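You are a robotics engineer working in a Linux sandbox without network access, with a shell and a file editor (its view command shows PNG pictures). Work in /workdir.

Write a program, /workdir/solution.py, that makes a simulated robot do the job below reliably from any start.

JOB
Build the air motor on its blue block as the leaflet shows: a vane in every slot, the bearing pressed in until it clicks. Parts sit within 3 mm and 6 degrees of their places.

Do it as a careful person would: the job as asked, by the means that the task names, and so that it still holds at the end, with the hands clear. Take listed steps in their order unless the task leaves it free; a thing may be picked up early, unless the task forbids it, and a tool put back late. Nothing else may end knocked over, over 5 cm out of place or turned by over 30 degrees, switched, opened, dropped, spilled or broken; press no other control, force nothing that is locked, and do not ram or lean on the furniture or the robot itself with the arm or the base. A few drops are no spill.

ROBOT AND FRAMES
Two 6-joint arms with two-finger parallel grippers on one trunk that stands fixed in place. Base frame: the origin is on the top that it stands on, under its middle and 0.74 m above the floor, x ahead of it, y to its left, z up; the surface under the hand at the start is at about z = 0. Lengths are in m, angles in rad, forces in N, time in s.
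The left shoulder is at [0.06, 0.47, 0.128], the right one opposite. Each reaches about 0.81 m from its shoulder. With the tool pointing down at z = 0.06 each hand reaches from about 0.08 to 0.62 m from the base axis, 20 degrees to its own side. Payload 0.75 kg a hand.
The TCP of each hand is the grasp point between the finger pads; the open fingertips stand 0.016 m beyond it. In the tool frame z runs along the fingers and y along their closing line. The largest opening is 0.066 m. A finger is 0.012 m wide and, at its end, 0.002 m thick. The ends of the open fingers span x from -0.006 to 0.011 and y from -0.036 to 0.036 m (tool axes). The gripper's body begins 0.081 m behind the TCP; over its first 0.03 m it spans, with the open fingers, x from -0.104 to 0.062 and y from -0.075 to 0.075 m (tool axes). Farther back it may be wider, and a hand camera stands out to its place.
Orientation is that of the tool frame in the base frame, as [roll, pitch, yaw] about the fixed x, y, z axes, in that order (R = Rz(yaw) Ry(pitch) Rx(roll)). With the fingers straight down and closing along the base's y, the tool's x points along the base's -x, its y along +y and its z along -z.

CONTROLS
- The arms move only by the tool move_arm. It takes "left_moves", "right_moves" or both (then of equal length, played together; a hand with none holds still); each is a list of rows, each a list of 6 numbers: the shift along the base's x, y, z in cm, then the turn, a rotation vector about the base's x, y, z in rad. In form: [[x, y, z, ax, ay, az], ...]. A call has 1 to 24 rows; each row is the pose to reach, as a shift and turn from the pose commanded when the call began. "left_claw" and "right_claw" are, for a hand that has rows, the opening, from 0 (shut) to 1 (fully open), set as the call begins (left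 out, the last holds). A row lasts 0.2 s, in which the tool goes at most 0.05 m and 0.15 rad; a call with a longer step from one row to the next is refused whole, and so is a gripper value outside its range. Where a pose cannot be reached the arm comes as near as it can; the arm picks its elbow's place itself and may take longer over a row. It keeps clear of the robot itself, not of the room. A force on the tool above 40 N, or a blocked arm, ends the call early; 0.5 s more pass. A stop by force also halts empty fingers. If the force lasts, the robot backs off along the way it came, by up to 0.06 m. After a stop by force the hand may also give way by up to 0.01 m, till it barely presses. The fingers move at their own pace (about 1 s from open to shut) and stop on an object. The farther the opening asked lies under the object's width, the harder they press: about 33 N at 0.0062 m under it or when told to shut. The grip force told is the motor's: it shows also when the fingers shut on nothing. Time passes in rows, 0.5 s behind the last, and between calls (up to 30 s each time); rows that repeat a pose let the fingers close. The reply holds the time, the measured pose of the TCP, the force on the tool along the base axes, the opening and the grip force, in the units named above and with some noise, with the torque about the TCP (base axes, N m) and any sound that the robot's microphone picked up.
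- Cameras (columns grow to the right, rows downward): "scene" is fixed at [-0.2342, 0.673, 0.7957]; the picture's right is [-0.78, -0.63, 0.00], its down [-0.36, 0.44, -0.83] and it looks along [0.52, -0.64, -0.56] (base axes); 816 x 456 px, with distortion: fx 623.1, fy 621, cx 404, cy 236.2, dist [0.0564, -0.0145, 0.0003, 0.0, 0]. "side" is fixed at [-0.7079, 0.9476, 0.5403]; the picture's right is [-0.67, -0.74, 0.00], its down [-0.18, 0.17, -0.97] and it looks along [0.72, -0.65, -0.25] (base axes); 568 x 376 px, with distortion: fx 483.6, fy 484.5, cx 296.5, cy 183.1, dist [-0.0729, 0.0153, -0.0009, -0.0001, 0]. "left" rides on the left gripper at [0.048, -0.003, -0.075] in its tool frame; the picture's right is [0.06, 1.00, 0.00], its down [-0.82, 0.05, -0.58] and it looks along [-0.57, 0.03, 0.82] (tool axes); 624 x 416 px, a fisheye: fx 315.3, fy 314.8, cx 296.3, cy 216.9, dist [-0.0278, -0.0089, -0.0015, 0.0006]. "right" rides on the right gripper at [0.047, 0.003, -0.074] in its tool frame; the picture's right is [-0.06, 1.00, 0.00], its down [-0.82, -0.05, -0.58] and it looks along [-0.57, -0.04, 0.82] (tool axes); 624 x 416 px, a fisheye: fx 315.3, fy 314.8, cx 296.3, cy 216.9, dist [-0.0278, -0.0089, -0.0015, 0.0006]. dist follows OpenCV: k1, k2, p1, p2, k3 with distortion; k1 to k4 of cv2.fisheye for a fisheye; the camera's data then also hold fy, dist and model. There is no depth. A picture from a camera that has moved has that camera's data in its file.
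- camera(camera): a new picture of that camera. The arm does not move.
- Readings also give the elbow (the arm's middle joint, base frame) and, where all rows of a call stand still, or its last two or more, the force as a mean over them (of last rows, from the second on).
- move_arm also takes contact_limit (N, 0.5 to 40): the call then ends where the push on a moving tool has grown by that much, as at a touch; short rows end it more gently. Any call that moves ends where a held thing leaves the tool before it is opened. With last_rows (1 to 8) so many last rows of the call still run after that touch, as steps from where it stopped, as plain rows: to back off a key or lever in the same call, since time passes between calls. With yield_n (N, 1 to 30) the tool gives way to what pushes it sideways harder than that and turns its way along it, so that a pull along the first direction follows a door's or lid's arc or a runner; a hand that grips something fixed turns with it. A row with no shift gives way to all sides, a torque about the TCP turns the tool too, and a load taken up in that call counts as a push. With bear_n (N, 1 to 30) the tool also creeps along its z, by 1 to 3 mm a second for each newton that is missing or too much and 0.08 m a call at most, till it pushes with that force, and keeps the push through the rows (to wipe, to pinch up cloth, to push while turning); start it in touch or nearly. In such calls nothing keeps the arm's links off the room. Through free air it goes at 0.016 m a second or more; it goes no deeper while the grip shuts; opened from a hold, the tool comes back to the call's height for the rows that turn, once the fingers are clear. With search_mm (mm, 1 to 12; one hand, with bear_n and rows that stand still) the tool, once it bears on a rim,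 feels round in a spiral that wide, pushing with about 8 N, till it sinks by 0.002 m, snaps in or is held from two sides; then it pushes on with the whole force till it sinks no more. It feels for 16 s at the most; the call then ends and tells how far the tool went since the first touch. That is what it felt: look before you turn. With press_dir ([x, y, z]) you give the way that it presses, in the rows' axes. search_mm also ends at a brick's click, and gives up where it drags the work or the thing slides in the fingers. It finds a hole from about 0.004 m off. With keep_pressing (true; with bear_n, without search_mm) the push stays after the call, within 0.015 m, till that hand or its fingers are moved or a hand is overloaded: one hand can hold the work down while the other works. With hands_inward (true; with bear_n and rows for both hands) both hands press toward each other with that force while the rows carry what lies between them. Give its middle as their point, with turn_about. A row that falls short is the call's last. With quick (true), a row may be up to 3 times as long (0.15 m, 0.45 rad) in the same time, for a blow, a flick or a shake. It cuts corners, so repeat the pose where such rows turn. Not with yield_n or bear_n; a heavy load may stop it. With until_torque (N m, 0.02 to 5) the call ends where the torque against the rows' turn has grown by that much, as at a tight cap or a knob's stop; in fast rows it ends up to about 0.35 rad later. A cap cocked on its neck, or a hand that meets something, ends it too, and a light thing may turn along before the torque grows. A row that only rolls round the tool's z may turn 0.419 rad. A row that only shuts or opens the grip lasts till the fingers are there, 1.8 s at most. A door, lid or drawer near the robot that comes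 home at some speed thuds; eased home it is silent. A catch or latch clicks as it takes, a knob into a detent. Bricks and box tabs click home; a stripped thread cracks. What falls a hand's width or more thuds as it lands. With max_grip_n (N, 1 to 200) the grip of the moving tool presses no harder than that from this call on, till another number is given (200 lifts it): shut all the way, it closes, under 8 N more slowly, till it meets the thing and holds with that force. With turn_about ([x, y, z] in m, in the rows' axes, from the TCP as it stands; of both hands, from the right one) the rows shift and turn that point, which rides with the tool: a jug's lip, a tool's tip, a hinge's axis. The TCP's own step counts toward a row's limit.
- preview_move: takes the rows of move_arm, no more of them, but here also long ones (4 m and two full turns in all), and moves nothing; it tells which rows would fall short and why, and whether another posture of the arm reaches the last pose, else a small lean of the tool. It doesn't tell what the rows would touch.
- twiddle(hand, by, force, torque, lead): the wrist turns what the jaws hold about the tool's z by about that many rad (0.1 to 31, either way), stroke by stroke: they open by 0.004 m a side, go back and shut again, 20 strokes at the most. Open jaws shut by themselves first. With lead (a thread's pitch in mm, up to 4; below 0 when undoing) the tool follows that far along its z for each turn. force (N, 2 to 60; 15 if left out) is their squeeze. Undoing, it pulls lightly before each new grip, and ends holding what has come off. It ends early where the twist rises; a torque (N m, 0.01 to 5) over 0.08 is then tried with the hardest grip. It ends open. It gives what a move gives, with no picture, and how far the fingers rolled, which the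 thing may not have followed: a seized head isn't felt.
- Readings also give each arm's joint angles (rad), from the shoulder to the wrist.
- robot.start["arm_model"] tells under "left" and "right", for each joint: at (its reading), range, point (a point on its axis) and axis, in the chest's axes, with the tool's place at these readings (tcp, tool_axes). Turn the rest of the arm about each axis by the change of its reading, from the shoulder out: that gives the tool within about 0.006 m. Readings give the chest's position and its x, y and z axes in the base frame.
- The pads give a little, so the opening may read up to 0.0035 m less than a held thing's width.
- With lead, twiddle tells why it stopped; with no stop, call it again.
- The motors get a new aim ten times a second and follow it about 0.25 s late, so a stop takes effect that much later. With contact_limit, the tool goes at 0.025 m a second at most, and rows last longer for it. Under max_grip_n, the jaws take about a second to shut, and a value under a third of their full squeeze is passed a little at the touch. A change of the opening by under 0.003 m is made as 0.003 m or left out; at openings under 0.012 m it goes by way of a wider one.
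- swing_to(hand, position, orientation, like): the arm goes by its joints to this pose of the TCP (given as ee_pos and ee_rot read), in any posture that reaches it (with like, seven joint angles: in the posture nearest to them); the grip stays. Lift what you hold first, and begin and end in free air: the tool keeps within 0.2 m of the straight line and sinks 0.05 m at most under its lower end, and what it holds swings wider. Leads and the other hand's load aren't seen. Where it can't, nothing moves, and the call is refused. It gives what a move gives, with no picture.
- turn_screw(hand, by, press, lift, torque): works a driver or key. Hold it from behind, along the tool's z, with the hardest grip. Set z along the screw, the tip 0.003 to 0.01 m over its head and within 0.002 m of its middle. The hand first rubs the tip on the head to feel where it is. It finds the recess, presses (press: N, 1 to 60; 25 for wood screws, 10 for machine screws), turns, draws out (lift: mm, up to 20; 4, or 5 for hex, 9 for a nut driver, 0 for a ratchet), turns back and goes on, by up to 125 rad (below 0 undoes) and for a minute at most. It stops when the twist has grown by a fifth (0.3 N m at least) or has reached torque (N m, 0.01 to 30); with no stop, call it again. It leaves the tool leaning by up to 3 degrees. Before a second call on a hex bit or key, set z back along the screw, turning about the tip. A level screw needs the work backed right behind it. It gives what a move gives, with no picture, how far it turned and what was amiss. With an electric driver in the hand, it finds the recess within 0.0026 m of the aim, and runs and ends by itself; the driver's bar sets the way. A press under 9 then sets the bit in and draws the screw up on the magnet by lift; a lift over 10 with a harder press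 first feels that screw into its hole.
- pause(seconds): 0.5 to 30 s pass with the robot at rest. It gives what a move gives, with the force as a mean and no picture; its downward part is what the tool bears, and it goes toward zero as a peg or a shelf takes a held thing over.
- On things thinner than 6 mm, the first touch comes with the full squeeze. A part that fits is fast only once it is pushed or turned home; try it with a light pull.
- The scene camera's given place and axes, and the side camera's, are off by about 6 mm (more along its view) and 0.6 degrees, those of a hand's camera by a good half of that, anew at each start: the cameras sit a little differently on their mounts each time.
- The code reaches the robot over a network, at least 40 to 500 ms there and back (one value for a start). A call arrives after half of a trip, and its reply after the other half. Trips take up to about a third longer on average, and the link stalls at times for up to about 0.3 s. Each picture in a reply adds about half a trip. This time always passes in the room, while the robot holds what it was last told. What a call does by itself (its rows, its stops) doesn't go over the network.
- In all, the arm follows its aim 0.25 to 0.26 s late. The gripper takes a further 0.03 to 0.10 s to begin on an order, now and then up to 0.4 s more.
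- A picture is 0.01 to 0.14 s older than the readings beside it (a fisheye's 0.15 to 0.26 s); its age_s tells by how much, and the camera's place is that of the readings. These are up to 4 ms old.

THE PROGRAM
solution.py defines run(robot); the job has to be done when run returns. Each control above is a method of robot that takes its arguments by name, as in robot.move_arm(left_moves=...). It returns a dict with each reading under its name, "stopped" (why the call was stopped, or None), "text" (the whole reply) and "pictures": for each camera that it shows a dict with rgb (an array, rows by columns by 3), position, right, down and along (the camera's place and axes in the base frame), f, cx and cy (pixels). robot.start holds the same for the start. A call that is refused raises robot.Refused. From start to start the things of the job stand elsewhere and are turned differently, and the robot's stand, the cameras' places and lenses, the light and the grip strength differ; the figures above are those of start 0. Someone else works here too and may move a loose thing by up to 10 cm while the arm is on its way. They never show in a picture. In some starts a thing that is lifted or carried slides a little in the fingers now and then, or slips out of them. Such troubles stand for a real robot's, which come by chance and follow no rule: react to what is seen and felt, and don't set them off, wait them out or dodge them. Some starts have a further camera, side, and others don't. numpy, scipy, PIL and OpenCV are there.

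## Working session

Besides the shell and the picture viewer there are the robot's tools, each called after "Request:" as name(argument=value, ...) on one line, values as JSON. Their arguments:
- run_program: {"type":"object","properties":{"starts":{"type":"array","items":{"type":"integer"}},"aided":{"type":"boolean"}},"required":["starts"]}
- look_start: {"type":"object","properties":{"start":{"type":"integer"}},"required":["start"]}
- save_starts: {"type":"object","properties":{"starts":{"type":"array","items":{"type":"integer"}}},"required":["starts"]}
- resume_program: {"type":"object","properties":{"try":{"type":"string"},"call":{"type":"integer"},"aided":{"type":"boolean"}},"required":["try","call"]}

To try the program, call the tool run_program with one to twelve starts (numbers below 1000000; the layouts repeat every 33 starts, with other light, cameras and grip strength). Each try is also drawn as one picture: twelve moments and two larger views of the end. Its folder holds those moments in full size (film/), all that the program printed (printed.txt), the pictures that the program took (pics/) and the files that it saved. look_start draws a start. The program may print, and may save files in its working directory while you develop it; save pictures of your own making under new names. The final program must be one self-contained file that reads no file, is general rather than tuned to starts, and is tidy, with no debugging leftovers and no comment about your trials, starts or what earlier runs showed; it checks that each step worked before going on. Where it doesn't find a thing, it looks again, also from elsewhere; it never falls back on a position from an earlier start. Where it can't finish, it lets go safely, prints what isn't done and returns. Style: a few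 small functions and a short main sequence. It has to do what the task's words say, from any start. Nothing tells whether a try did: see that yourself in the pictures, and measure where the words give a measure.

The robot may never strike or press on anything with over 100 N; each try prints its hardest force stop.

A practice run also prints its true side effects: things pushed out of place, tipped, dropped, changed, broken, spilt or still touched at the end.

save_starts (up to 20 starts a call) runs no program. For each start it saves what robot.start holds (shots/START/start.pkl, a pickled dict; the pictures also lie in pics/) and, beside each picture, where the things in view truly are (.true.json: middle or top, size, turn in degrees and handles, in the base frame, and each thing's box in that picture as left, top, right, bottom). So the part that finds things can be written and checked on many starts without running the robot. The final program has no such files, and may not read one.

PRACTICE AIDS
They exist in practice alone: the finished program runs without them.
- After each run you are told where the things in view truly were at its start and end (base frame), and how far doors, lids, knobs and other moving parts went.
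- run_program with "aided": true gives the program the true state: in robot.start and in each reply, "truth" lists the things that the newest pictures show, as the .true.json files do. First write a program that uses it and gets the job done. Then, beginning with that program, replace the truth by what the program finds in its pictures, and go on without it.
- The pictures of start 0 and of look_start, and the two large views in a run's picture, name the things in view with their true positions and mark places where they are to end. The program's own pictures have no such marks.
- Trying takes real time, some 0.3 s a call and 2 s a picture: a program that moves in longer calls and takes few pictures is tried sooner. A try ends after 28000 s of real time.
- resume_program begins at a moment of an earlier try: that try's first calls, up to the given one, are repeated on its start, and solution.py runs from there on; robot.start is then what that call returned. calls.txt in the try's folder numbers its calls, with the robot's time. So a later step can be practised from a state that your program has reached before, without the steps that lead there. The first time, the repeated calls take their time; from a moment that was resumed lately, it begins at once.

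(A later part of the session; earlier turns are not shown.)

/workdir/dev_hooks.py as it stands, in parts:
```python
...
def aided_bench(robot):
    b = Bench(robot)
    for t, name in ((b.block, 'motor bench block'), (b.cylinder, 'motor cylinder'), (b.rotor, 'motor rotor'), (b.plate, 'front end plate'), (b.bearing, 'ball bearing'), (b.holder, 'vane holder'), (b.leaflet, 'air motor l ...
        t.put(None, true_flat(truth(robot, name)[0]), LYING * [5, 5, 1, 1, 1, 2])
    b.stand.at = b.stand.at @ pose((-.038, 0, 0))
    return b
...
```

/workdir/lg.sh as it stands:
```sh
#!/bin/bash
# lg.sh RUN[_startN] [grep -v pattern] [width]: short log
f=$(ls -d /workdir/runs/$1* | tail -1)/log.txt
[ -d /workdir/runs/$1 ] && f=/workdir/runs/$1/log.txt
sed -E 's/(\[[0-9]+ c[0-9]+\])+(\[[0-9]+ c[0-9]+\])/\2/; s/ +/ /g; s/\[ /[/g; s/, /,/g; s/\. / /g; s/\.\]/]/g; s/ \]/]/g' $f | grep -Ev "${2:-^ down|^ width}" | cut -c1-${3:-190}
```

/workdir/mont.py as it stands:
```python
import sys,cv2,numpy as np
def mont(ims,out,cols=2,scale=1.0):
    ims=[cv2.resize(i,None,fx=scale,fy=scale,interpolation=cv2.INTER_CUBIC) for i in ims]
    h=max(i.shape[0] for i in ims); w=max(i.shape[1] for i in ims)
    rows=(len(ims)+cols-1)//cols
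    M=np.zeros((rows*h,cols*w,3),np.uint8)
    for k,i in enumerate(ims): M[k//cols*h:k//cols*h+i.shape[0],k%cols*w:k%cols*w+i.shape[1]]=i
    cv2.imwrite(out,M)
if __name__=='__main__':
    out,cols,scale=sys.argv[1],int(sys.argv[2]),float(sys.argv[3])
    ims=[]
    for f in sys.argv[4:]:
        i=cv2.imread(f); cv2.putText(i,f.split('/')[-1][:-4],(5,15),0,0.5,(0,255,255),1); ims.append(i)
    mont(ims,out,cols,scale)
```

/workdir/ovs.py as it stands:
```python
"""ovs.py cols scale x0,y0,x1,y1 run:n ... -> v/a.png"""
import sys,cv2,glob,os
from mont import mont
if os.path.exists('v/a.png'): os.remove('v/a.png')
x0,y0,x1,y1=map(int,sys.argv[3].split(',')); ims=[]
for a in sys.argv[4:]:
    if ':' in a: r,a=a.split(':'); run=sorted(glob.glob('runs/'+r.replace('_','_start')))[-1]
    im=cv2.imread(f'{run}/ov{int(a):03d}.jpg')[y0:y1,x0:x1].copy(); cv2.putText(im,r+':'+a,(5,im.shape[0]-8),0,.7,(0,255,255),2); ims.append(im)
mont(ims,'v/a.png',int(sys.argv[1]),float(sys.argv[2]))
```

View /workdir/v/a.png

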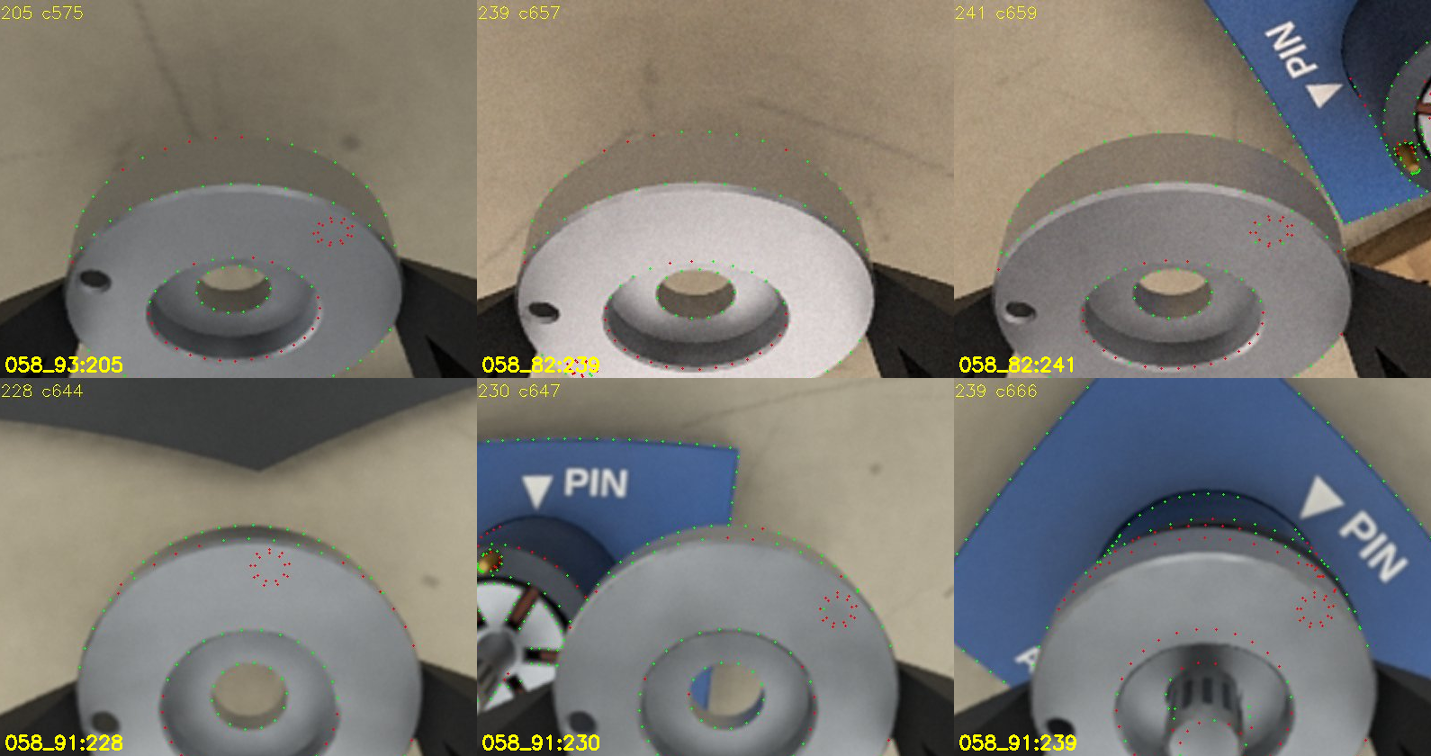

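```bash
cd /workdir && ./lg.sh 058_start89 '^CHECK|calibrate| width|slot costs|truth \[|guesses|settle' 200 | awk '/STEP set_cyl/,/END/' | grep -B1 -A1 AGAIN | grep -v -E '^--|AGAIN' | sed -E 's/cylinder //; s/true \[[^]]*\] //; s/array//' | sed -n 5,32p; for d in runs/058* runs/054*; do echo -n "${d#runs/} "; ./lg.sh ${d#runs/} | grep -m1 'placed pin' | sed -E 's/.*placed pin//'; done
```

```text
[82 c221] lower 50.0 [3.2 3.3 7.7 25.6 -6.6] 7.5 [(84,81),(115,90)] tilt 2
 peek 115 91 [0.07 0 -0.04 2.35 1.2] tilt 1 (49,42,([2.51,26.79,90.86]))
[90 c236] lower 60.0 [0.3 0.9 3.2 3.1 -0.4] 7.2 [(88,84),(115,92)] tilt 1
 peek 116 90 [0.04 -0.01 -0.07 1.73 -2.29] tilt 0 (49,46,([7.17,25.73,90.65]))
 peek 120 96 [0.49 -0.65 -2.37 21.3 14.71] tilt 2 (49,48,([7.03,25.73,90.66]))
[105 c262] lower 34.0 [7.4 -4.2 13.2 20.2 -7.1] 17.9 [(87,76),(120,18)] tilt 8
[108 c265] peek 112 79 [-2.69 4.15 0.86 155.83 0.29] tilt 8 (49,47,([2.6 ,25.38,90.87]))
[115 c279] lower 55.5 [1.5 -0.5 2.1 10.4 -5.6] 10.0 [(83,79),(111,84)] tilt 1
 peek 111 88 [-0.01 0.1 0.05 0.84 -4.69] tilt 1 (49,48,([3.93,25.86,90.82]))
[123 c294] lower 50.0 [2.9 0.5 3.7 19.9 -4.6] 9.3 [(84,71),(111,18)] tilt 9
TROUBLE set_the cylinder does not go in
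[135 c318] lower 55.4 [1.6 -0.4 1.5 14.8 -10.2] 10.7 [(69,66),(112,88)] tilt 1
 peek 112 89 [0.04 -0.01 -0.05 0.52 8.07] tilt 1 (18,18,([6.32,29.25,90.47]))
[142 c331] lower 55.4 [-0.6 1.4 1.4 10.6 -7.1] 6.2 [(71,67),(112,88)] tilt 1
 peek 112 90 [-0.01 0.01 -0.01 0.76 -4.54] tilt 1 (20,20,([6.62,29.18,90.44]))
[151 c348] lower 49.9 [2.7 0.1 6.6 20 -11.1] 10.4 [(70,68),(112,90)] tilt 1
 peek 112 91 [-0.02 0.05 0.01 1.14 -1.43] tilt 1 (18,18,([7.21,27.81,90.47]))
[159 c363] lower 49.9 [3.7 0.1 6.2 24.5 -5.9] 11.1 [(70,67),(112,88)] tilt 2
 peek 112 85 [0.03 0.04 0.04 0.95 6.67] tilt 1 (22,22,([7.31,26.88,90.49]))
[169 c382] lower 49.9 [0.9 -0.2 6.7 18.4 -4.6] 6.2 [(69,67),(112,88)] tilt 1
 peek 112 89 [-0.01 -0.03 -0.03 0.77 -1.66] tilt 0 (22,22,([7.12,25.79,90.53]))
[178 c399] lower 49.9 [2.4 -0.2 6.2 18.5 -3.8] 12.0 [(69,67),(112,87)] tilt 1
 peek 112 89 [-0.06 0.11 -0.01 4.55 -3.33] tilt 0 (21,21,([6.7 ,25.72,90.54]))
[187 c416] lower 49.9 [1.9 0 6.4 14.9 -8.4] 7.8 [(69,68),(112,89)] tilt 1
 peek 112 93 [0 -0.02 -0.02 0.17 7.47] tilt 0 (19,19,([6.32,25.23,90.55]))
[198 c437] lower 34.0 [6.2 -2.8 12.2 22.5 -7.8] 14.9 [(69,64),(112,24)] tilt 6
TROUBLE set_the cylinder does not go in
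[207 c457] lower 49.8 [3.4 -0 4.9 17.5 -3.6] 8.8 [(60,57),(112,26)] tilt 3
058_start67  [0.09 0.26 0.39 35.33 -0.05] [(138,134),(47,46)] ['pin [-1 26 56] -119/3',[]]
058_start73  [0.08 0.12 -0.56 17.65 -0.07] [(91,82),(32,29)] ['pin [0 25 56] 122/1',[]]
058_start80  [-0.25 0.11 0.27 13.71 -0.1] [(127,119),(49,48)] ['pin [-1 24 56] 121/1',[]]
058_start82  [0.11 0.1 0.19 28.38 0] [(136,132),(45,43)] ['pin [0 25 52] -90/2',[]]
058_start83  [-0.22 -0.16 0.27 15.94 -0.01] [(137,131),(47,40)] ['pin [-1 25 56] -77/1',[]]
058_start85  [0.09 -1.52 0.22 8.37 0.26] [(134,127),(45,28)] ['pin [1 25 56] -149/1',[]]
058_start87  [-0.29 -0.03 0.11 40.94 0] [(56,56),(41,37)] ['pin [-2 23 54] 89/4',[]]
058_start89  [-0.2 -0.1 0.5 3.87 -0.06] [(141,137),(49,43)] ['pin [0 25 56] -91/0',[]]
058_start91  [-0.05 -0.05 -0.14 24.32 -0.03] [(103,97),(45,39)] ['pin [0 25 50] 0/1',[]]
058_start92  [0.06 0 0.13 37.32 -0.01] [(129,125),(48,44)] ['pin [0 26 56] -148/2',[]]
058_start93  [0.03 -0.13 -0.05 17.96 -0] [(136,128),(49,46)] ['pin [0 25 56] -59/1',[]]
058_start97  [-0.21 0.11 -0.09 21.52 0] [(128,119),(43,42)] ['pin [0 24 48] 125/1',[]]
054_start39  [-0.24 0.24 -0.1 35.17 -0.01] [(112,99),(43,41)] ['pin [0 26 48] 59/2',[]]
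054_start42  [0.31 0.1 0.17 70.3 0.05] [(100,91),(37,35)] ['pin [1 27 55] -123/5',[]]
054_start50  [0.29 -0.27 0.04 11.07 0] [(139,130),(43,40)] ['pin [0 24 48] -91/0',[]]
054_start52  [0.1 0.05 0.56 4.95 0.16] [(136,127),(47,41)] ['pin [1 25 56] -149/0',[]]
```

```bash
cd /workdir && python ovs.py 3 0.62 200,0,1000,620 058_89:52 58 62 70 058_85:50 53
```

```text
(no output)
```

View /workdir/v/a.png

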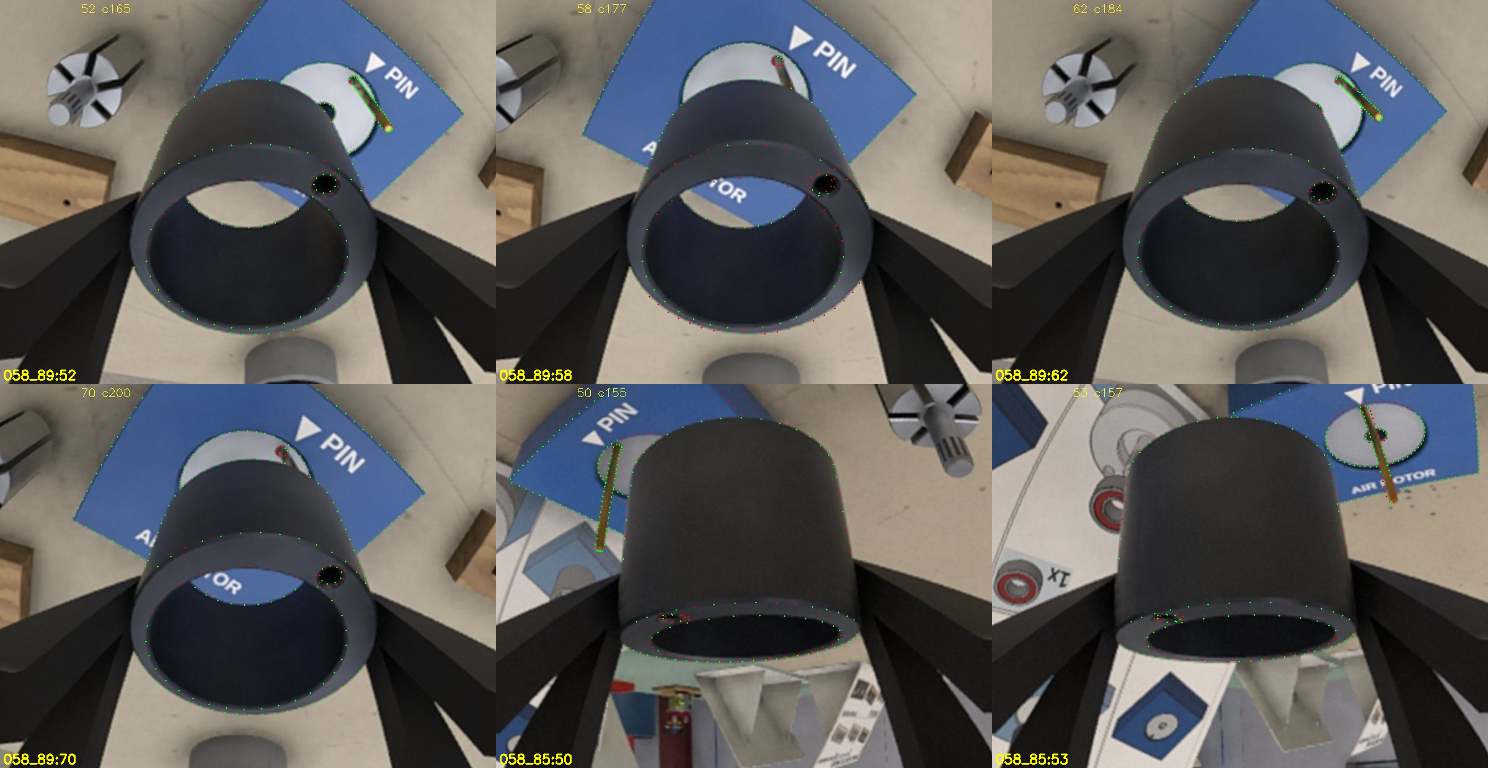

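```bash
cd /workdir && ./lg.sh 058_start97 '^CHECK|calibrate|slot costs|truth \[' 190 | awk '/STEP set_vane/,/END/' | head -40; ./lg.sh 058_start67 '^CHECK|calibrate|slot costs|truth \[|guess' 150 | awk '/STEP press_pin/,/STEP set_rotor/' | head -24
```

```text
STEP set_vane
 guesses vane holder [0.6,0.92]
[113 c301] spot vane holder True 114 109 [-0.1 -0.31] true-off [-1 4] -179
plan vane right 1.95 lean 0.3 [-0.27 -0.77 2.83 0.01 0.79 -0.17] [1.08 -0.12 2.15 0.05 0.83 -0.3]
[114 c305] wide [('vane holder',2,1),('vane',0,0)][115 c305] -> [0 0 0] [(3,3),(0,0)]
lost sight [('vane holder',3,3),('vane',0,0)]
TROUBLE set_vane the vane holder and the vane cannot be seen
 guesses vane holder [0.6,0.91]
[116 c312] spot vane holder True 114 107 [-0.01 0.26] true-off [-1 4] -179
plan vane right 1.96 lean 0.3 [-0.27 -0.78 2.83 0.01 0.79 -0.18] [1.08 -0.12 2.15 0.05 0.83 -0.3]
[117 c316] settle vane [3.5 1.8 12.4 14.4 9.9] [(121,107),(46,38)]
[118 c318] settle vane [-0.1 -0.4 -1.6 4.6 5.1] [(115,100),(40,38)]
[119 c321] round [1.41 -0.18 -0.67 7.76 -1.92] [(98,81),(40,38)]
 width 0.0019 29.0
[120 c324] held 40 39 [-0.72 0.41 -0 19 1.54] true [-1 -4 0] tilt 1
[121 c327] peek vane 41 39 [0.35 0.02 0.55 10.83 -3.07] true [2 3 1] tilt 39 
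[122 c330] guesses vane [0.3,0.21,0.24,0.04,0.23,0.39,0.12,0.36]
[123 c330] AGAIN
[124 c334] wide [('block',26,0),('pin',0,0),('cylinder',0,0),('rotor',0,0),('vane',41,1)][125 c334] -> [5 -5 0] [(33,13),(0,0),(0,0),(0,0),(41,1)]
lost sight [('block',33,13),('pin',0,0),('cylinder',0,0),('rotor',0,0),('vane',41,1)]
TROUBLE set_vane the block and the pin and the cylinder and the rotor cannot be seen
 spot block False 33 13 [0 0] true-off [1 -1] 1
 guesses block [0.6,0.81,0.81]
[126 c340] spot block True 109 92 [-5.03 5.38] true-off [-4 4] 1
 guesses block [0.6,0.78,0.78]
[127 c342] spot block True 101 82 [0.06 0.62] true-off [-4 5] 1
[128 c344] guesses vane [0.08,0.23,0.15,0.1,0.23,0.16,0.21,0.2]
[129 c344]TROUBLE set_vane the vane cannot be seen in the fingers
 guesses block [0.6,0.86,0.86,0.4,0.4]
[130 c347] spot block True 97 87 [0.81 0.71] true-off [-3 5] 1
[131 c349] guesses vane [0.23,0.13,0.04,0.15,0.13,0.18,0.22,0.17]
TROUBLE set_vane the vane cannot be seen in the fingers
Stopped,as the vane cannot be seen in the fingers Not done: set vane,set vane,set vane,set vane,set vane,set vane,check vanes,set plate,set bearing,press bearing
END 357 733 cam 176 move 416 cpu 91 ['cyl [0 0 53] 0/0','pin [0 25 48] 125/0','rot [0 0 61] 60/0',[]]
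STEP press_pin
[69 c215] spot block True 88 88 [0.73 0.77] true-off [1 1] -0
plan pin left 0.24 lean 0.0 [-1.32 0.37 1.46 -0.01 1.3 0.88] [-1.32 0.37 1.46 -0.01 1.3 0.88]
[70 c218] settle cylinder [1 1 13.7 15.9 3.5] [(76,71),(17,12),(70,46)]
[71 c220] settle cylinder [0.2 1.3 -0.2 3 2.1] [(70,67),(5,2),(61,39)]
[72 c222] settle cylinder [-0.4 -1.1 -0.5 3 -4.6] [(71,68),(8,5),(65,44)]
[73 c225] round [-0.49 -0.12 1.59 2.77 -5.44] [(68,66),(4,1),(62,43)]
[74 c227] push 0 [-0.87 -0.31 7.78] [-7.09 -1.87 0.93] [-3.5,12.2,-3.0] [-0 -0 -3 -0 5 4] ['pin [0 24 56] -119/1']
[75 c229] push 2.5 [-0.86 -0.45 7.74] [-0.9 1.7 2.25] [-4.1,13.4,1.7] [-1 -4 0 -0 1 1] ['pin [0 24 56] -119/1']
[76 c231] push 5.0 [-0.63 -0.62 7.68] [-3.31 0.81 1.88] [-2.8,8.2,9.0] [-2 -4 -2 -1 3 -0] ['pin [0 24 56] -119/1']
[77 c233] wide [('block',69,67),('cylinder',67,18)][78 c233] -> [0.5 -0.42 0.07] [(74,65),(63,39)]
 push 7.5 [0.83 -2.07 7.51] [-13.69 -2.94 1.68] [1.4,-4.4,15.5] [-3 -5 -3 -2 3 -0] ['pin [1 24 56] -119/3']
[79 c235] push 10.0 [1.13 -0.39 7.62] [-3.15 -1.45 1.58] [-2.7,6.7,13.0] [-1 -5 -6 -3 -1 -0] ['pin [0 25 56] -119/2']
[80 c237] wide [('block',66,60),('cylinder',49,13)][81 c237] -> [0.32 0.25 -0.1] [(59,59),(54,35)]
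 push 12.5 [0.37 1.88 5.36] [7.59 -3.71 1.18] [2.6,-10.2,23.3] [-1 -8 -3 -3 -4 -1] ['pin [-1 26 53] -119/3']
[82 c239] push 12.5 [0.1 2.52 3.43] [10.63 0.6 1.13] [1.1,-3.3,21.3] [0 -8 0 -0 -3 -1] ['pin [-1 25 52] -119/2']
[83 c241] push 12.5 [0.07 0.64 1.97] [-5.81 1.04 0.53] [1.5,-6.0,24.7] [0 -10 4 1 -1 -3] ['pin [-1 25 51] -119/1']
[84 c243] push 12.5 [0.05 0.18 1.88] [0.94 2.33 0.77] [-3.4,15.5,15.2] [1 -10 5 0 -3 -2] ['pin [0 24 50] -119/1']
[85 c245] push 15.0 [0.19 -0.51 1.52] [-5.26 0.57 1.08] [0.1,-1.1,24.3] [1 -10 1 -1 2 -2] ['pin [0 25 50] -119/2']
[86 c247] push 17.5 [0.29 -0.79 1.48] [-7.19 -1.22 -3.48] [-1.7,2.7,23.0] [2 -9 -0 -2 2 0] ['pin [0 25 50] -119/2']
[87 c249] push 20.0 [0.74 -0.53 0.2] [-4.32 -5.38 -7.12] [-0.1,0.5,26.4] [3 -11 -1 -3 1 4] ['pin [0 25 49] -121/2']
[88 c251] push 20.0 [0.36 -0.54 -0.86] [-0.14 -5.57 8.92] [0.3,-0.7,25.6] [2 -12 1 -1 -3 7] ['pin [0 25 48] -119/2']
STOPPED stopped in row 1 (left hand): the force on the tool passed its limit at 40 N (the readings are from after the stop); the commanded pose is now
[89 c253] push 20.0 [0.12 0.71 -0.56] [-7.23 -1.74 6.65] [-2.3,6.9,-2.9] [1 -11 -0 3 -4 -1] ['pin [0 24 48] -119/1']
```

```bash
cd /workdir && grep -E '^\((29[89]|30[0-9]|31[0-5]|32[2-9]|33[0-9]),' runs/058_start97/moves.txt | cut -c1-130; ls runs/058_start97/trouble*; python - <<'EOF'
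import cv2,glob
from mont import mont
ims=[cv2.imread(f) for f in sorted(glob.glob('runs/058_start97/trouble*'))[:2]]
mont(ims,'v/a.png',2,0.9)
EOF
```

```text
(298, 'right', 12, 581.1, [1.107, -0.367, 0.0, 2.321, -0.405, 0.616, 0.541], [-0.8, 0.9, 6.4], [-0.32, 0.16, -0.18], False)
(300, 'right', 22, 587.1, [0.286, -0.56, 0.0, 2.409, -0.024, 1.3, -0.077], [0.2, -1.0, 5.6], [-0.18, 0.33, 0.01], False)
(303, 'right', 2, 589.8, [0.288, -0.555, 0.0, 2.41, -0.019, 1.293, -0.08], [2.3, 1.4, 5.1], [-0.07, 0.35, -0.04], False)
(304, 'right', 22, 592.7, [-0.314, -1.365, 0.0, 2.62, 0.122, 1.11, -0.325], [1.7, -0.1, 6.8], [0.02, 0.41, 0.03], False)
(307, 'right', 2, 598.7, [-0.314, -1.368, 0.0, 2.621, 0.122, 1.107, -0.325], [1.1, -0.4, 3.2], [-0.03, 0.15, -0.03], False)
(308, 'right', 2, 600.3, [-0.314, -1.368, 0.0, 2.621, 0.122, 1.107, -0.325], [1.3, -0.7, 3.0], [-0.09, 0.12, -0.01], False)
(309, 'left', 2, 601.4, [-0.466, -0.494, 0.0, 1.667, 0.007, 1.911, -0.009], [1.6, -1.4, -6.6], [0.16, -0.21, 0.03], False)
(310, 'left', 2, 602.6, [-0.466, -0.494, 0.0, 1.667, 0.007, 1.911, -0.009], [1.6, -0.6, -6.5], [0.15, -0.21, 0.0], False)
(311, 'right', 16, 606.8, [0.298, -0.576, 0.0, 2.424, -0.026, 1.285, -0.058], [-0.1, -0.2, 5.8], [-0.16, 0.29, 0.04], False)
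(314, 'right', 2, 609.5, [0.302, -0.569, 0.0, 2.424, -0.026, 1.283, -0.054], [1.4, 1.2, 4.2], [0.0, 0.02, 0.01], False)
(315, 'right', 22, 614.8, [-0.278, -0.855, 0.0, 2.744, 0.009, 0.96, -0.183], [-3.0, -0.2, 7.8], [0.06, 0.38, 0.01], False)
(322, 'right', 2, 622.1, [-0.222, -0.77, 0.0, 2.826, -0.03, 0.792, -0.091], [2.9, 1.3, 5.3], [0.01, 0.34, 0.0], False)
(323, 'right', 6, 624.1, [-0.229, -0.873, 0.0, 2.705, -0.019, 0.997, -0.106], [2.9, -0.3, -8.9], [-0.13, -0.32, -0.03], False)
(325, 'right', 24, 626.6, [-0.213, -1.518, 0.0, 2.705, -0.031, 0.997, -0.075], [2.8, 0.6, 2.6], [0.03, 0.02, 0.01], False)
(326, 'right', 7, 628.3, [-0.227, -1.55, 0.0, 2.735, -0.028, 0.984, -0.103], [4.2, -0.7, 6.1], [-0.09, -0.19, -0.05], False)
(328, 'right', 24, 631.6, [-0.162, -1.403, 0.0, 2.735, -0.084, 1.468, -0.166], [-3.0, -0.5, 2.2], [-0.18, -0.67, -0.01], False)
(329, 'right', 15, 632.6, [-0.168, -1.398, 0.0, 2.735, -0.082, 1.47, -0.169], [-7.9, -0.6, 7.3], [0.01, 0.03, 0.03], False)
(331, 'right', 4, 637.9, [-0.084, -1.367, 0.0, 2.658, -0.103, 1.532, -0.099], [-4.7, 1.3, -9.1], [-0.11, -0.33, -0.01], False)
(332, 'right', 24, 639.5, [-0.188, -1.525, 0.0, 2.655, -0.066, 1.536, -0.197], [3.7, -1.5, -4.6], [0.01, 0.14, -0.03], False)
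(333, 'right', 8, 640.6, [-0.295, -1.553, 0.0, 2.655, -0.017, 1.541, -0.305], [3.3, -3.1, 0.7], [-0.16, -0.3, -0.07], False)
(336, 'right', 24, 651.6, [-0.192, -1.328, 0.0, 2.653, -0.035, 1.595, -0.204], [-4.9, 1.2, -0.7], [-0.13, -0.31, -0.04], False)
(337, 'right', 15, 655.3, [-0.154, -0.469, 0.0, 2.522, 0.108, 0.901, -0.475], [0.4, -1.0, 6.3], [0.06, 0.34, 0.03], False)
(339, 'right', 22, 660.9, [0.749, 0.003, 0.0, 1.307, -0.028, 1.843, -0.429], [10.4, 8.7, 9.1], [-0.32, 0.22, -0.01], False)
runs/058_start97/trouble160.jpg
runs/058_start97/trouble305.jpg
runs/058_start97/trouble334.jpg
runs/058_start97/trouble344.jpg
runs/058_start97/trouble349.jpg
```

View /workdir/v/a.png

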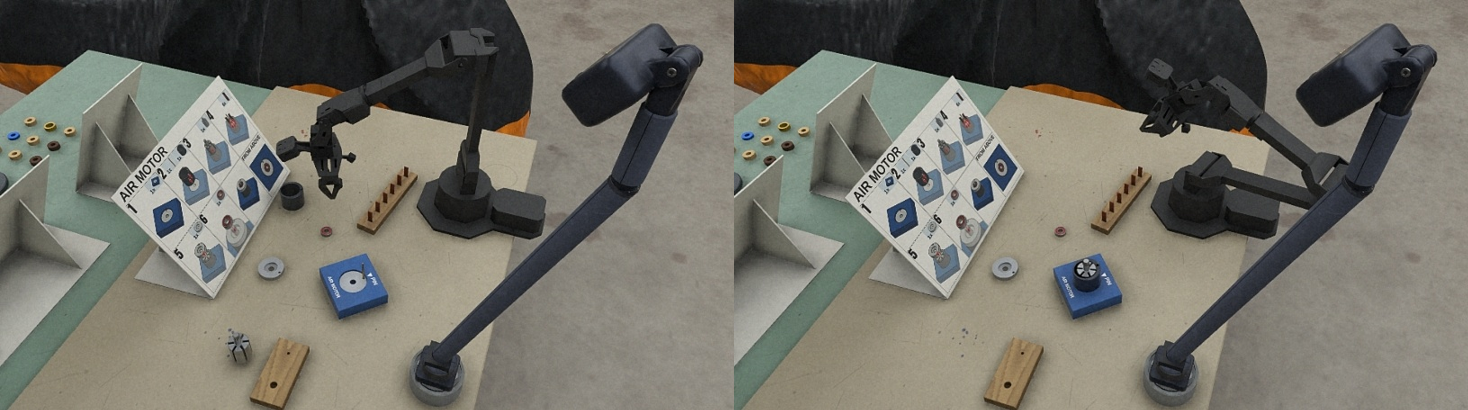

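```bash
cd /workdir && for s in 67 80 82 87 91; do echo "== $s"; ./lg.sh 058_start$s '^CHECK|calibrate|slot costs|truth \[|guess' 170 | awk '/STEP overview/,/STEP set_plate/' | grep -B3 AGAIN | grep -v -E '^--' | sed -E 's/true \[[^]]*\] //'; done; ./lg.sh 058_start87 'xx' 150 | awk '/STEP press_pin/,/STEP set_rotor/' | tail -9; ./lg.sh 058_start73 'xx' 150 | grep -E 'calibrate|overview |TROUBLE get' | head -16;  ./lg.sh 058_start82 'xx' 170 | grep -E 'ends|turned' | tail -14
```

```text
== 67
[184 c505] settle vane [-0.9 0.4 2.4 1.8 -2] [(61,58),(13,7),(83,60),(53,39),(39,29)]
[185 c507] lower vane 41.0 [-0.6 1.2 3.3 5.5 2.2] 0.5 [(62,61),(13,6),(79,54),(46,30),(27,24)] tilt 1
[186 c509] lower vane 32.0 [-0.7 1.5 11.2 21.4 3.1] 18.0 [(63,62),(13,11),(79,61),(45,31),(25,16)] tilt 1
 AGAIN
== 80
[100 c269] settle rotor [0.9 0.8 -1.4 7.9 0.6] [(37,37),(0,0),(49,39),(102,92)]
[101 c271] lower rotor 49.0 [-0.7 0.7 -1.6 5.2 -1.9] -0.1 [(39,38),(0,0),(63,49),(102,91)] tilt 0
[102 c273] lower rotor 40.0 [0.3 -2.7 5.4 11.1 2.6] 7.8 [(39,39),(0,0),(57,38),(102,64)] tilt 1
 AGAIN
== 82
[104 c289] settle rotor [1 0.1 1.4 4 -1.7] [(47,47),(0,0),(67,51),(88,56)]
[105 c291] lower rotor 49.0 [1.5 0.1 -0.5 2.8 1.8] -0.8 [(50,50),(0,0),(67,54),(88,54)] tilt 0
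[106 c293] lower rotor 40.0 [0.3 -2.1 6.9 16.8 -0.1] 14.3 [(62,62),(0,0),(68,51),(88,40)] tilt 1
 AGAIN
[109 c300] settle rotor [0.7 0.8 -0.3 1.8 2.8] [(49,49),(0,0),(67,61),(88,70)]
[110 c302] lower rotor 49.0 [0.6 1.4 -0.1 2.2 2.2] 0.2 [(54,54),(0,0),(66,52),(88,62)] tilt 0
[111 c304] lower rotor 40.0 [-0.5 -0.8 6.7 12.3 1.1] 15.1 [(67,66),(0,0),(66,50),(88,34)] tilt 1
 AGAIN
== 87
[160 c421] held 43 40 [0.32 0.14 -0.04 8.79 -0.56] tilt 2
[161 c424] peek vane 43 40 [0.05 0.03 -0.11 1.65 0.11] tilt 1 
[162 c426] settle vane [-0.5 1.3 9.2 6.7 -1.6] [(70,69),(13,5),(87,62),(69,59),(43,33)]
[164 c428] AGAIN
== 91
[59 c177] settle cylinder [0.4 -0.7 -2.3 4.3 0.7] [(82,77),(116,87)]
[60 c179] lower cylinder 54.3 [1.3 -1.7 -0.8 2.8 0.3] 6.0 [(81,75),(116,84)] tilt 1
[61 c181] lower cylinder 49.8 [0.5 -2 2.9 3.7 1.1] 6.8 [(81,75),(116,74)] tilt 1
 AGAIN
[80 c220] push 12.5 [0.72 -0.25 2.5] [3.42 -4.03 -1.55] [5.9,5.3,21.2] [-5 -7 4 -6 -10 -4] ['pin [1 25 52] 88/2']
[81 c222] wide [('block',55,55),('cylinder',40,13)][82 c222] -> [-0.05 -0.17 0.01] [(68,64),(36,23)]
 push 15.0 [0.5 0.86 -2.09] [-0.15 -1.58 -0.23] [5.6,3.8,16.7] [-5 -10 6 -6 -13 -3] ['pin [1 25 51] 86/3']
[83 c224] push 15.0 [0.59 0.92 -2.37] [-0.05 -1.81 0.11] [9.8,10.5,22.5] [-5 -6 8 -7 -18 -3] ['pin [1 25 51] 86/3']
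[84 c226] eased [0.84 0.77 -2.44] [1.46 -1.35 2.53] [6.1,10.0,9.0] ['pin [1 25 50] 86/3']
[85 c228] eased [0.86 0.77 -2.51] [1.33 -1.34 2.33] [10.2,13.4,10.3] ['pin [1 25 50] 86/3']
 pressed pin -0.0023793925475526917 ['cyl [0 0 53] 0/0','pin [0 24 50] 86/1',[]]
CHECKPOINT s6 call 230
STEP set_rotor
overview leaflet None
overview block true-off [-21 20] 91
overview leaflet None
overview block true-off [-21 20] 91
[1 c7]calibrate [(168,101),(76,66)] [2 4 25 14 -72 20 1 7 -3 -2 -2 -4 -1 5]
[2 c9]calibrate [(168,55),(76,67)] [4 0 34 10 -75 20 0 10 -3 -2 -2 -6 -1 5]
[3 c12]calibrate [(168,53),(76,69)] [-4 3 27 12 -76 20 1 8 -3 -2 -2 -4 -2 5]
[4 c15]calibrate [(168,69),(76,61)] [0 1 32 8 -75 25 0 9 -3 -2 -2 -6 0 5]
[5 c18]calibrate [(168,53),(76,64)] [-6 3 25 5 -72 36 0 7 -3 -2 -2 -3 -2 5]
[6 c20]calibrate [(168,44),(76,65)] [-7 2 27 10 -73 25 0 8 -3 -2 -2 -4 -1 5]
[7 c25]calibrate [(148,148),(76,76)] [0 0 -4 6 -13 -12 0 -1 1 2 0 -2 1 2]
[8 c27]calibrate [(160,152),(76,76)] [4 -1 -2 3 -16 -14 0 -1 1 2 0 -2 2 2]
[9 c29]calibrate [(157,156),(76,73)] [5 -2 -2 6 -13 -21 0 -1 1 2 0 -2 3 2]
[10 c31]calibrate [(158,158),(76,76)] [6 -2 -2 5 -13 -18 0 -1 1 2 0 -2 2 2]
[11 c33]calibrate [(168,165),(76,76)] [6 -2 -2 4 -13 -17 0 -1 1 2 0 -3 2 2]
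[12 c35]calibrate [(156,156),(76,76)] [6 -2 -1 4 -13 -18 0 -1 1 2 0 -3 2 2]
[150 c395] ends [-5.5 -5.5 -5.5 13.3 14.1 -5.5] 43.0 [(52,15.0,0),(52,15.3,0)]
 turned -1.05 [0.53 -2.09 0.22 12.5 2.47] [-6.2,12.8,-5.9]
[168 c448] ends [-5.5 -5.5 -5.5 14.9 15.3 15.3] 39.0 [(52,15.1,0),(52,15.2,0),(52,15.8,0)]
 turned -1.15 [1.36 0.04 0.41 14.07 9.09] [4.9,-5.8,10.8]
[183 c494] ends [16.1 -5.5 -5.5 -5.5 16.5 15.7] 39.0 [(52,15.0,0),(52,15.3,0),(52,16.0,0),(52,16.1,0)]
 turned -1.06 [1.49 1.83 0.47 15.3 3.68] [-7.4,15.5,-3.4]
[203 c550] ends [16.1 16.1 -5.5 14.5 -5.5 15.7] 41.0 [(52,15.0,0),(52,16.6,0),(52,17.0,0),(52,17.1,0),(52,17.2,0)]
 turned -1.11 [-1.35 1.34 0.16 6.3 6.23] [-6.6,15.1,-3.0]
[220 c600] ends [16.9 17.3 15.7 14.9 14.5 -5.5] 42.0 [(52,15.0,0),(52,15.1,0),(52,15.2,0),(52,16.1,0),(52,17.5,0),(52,17.8,0)]
[222 c606] ends [16.9 18.1 16.1 15.3 14.5 15.7] 32.0 [(52,15.0,0),(52,15.1,0),(52,15.2,0),(52,16.1,0),(52,17.5,0),(52,17.8,0)]
[223 c608] ends [17.3 18.1 16.1 15.7 14.1 15.3] 36.0 [(52,15.0,0),(52,15.1,0),(52,15.2,0),(52,16.1,0),(52,17.5,0),(52,17.8,0)]
[224 c610] ends [16.5 18.1 16.1 15.3 14.5 15.7] 31.0 [(52,15.0,0),(52,15.1,0),(52,15.2,0),(52,16.1,0),(52,17.5,0),(52,17.8,0)]
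 turned 0.96 [0.36 -0.46 -0.17 10.31 -2.24] [8.3,-15.7,0.5]
 turned 1.22 [0.67 -0.9 -0.11 9.69 -2.49] [-6.9,10.5,-2.9]
```

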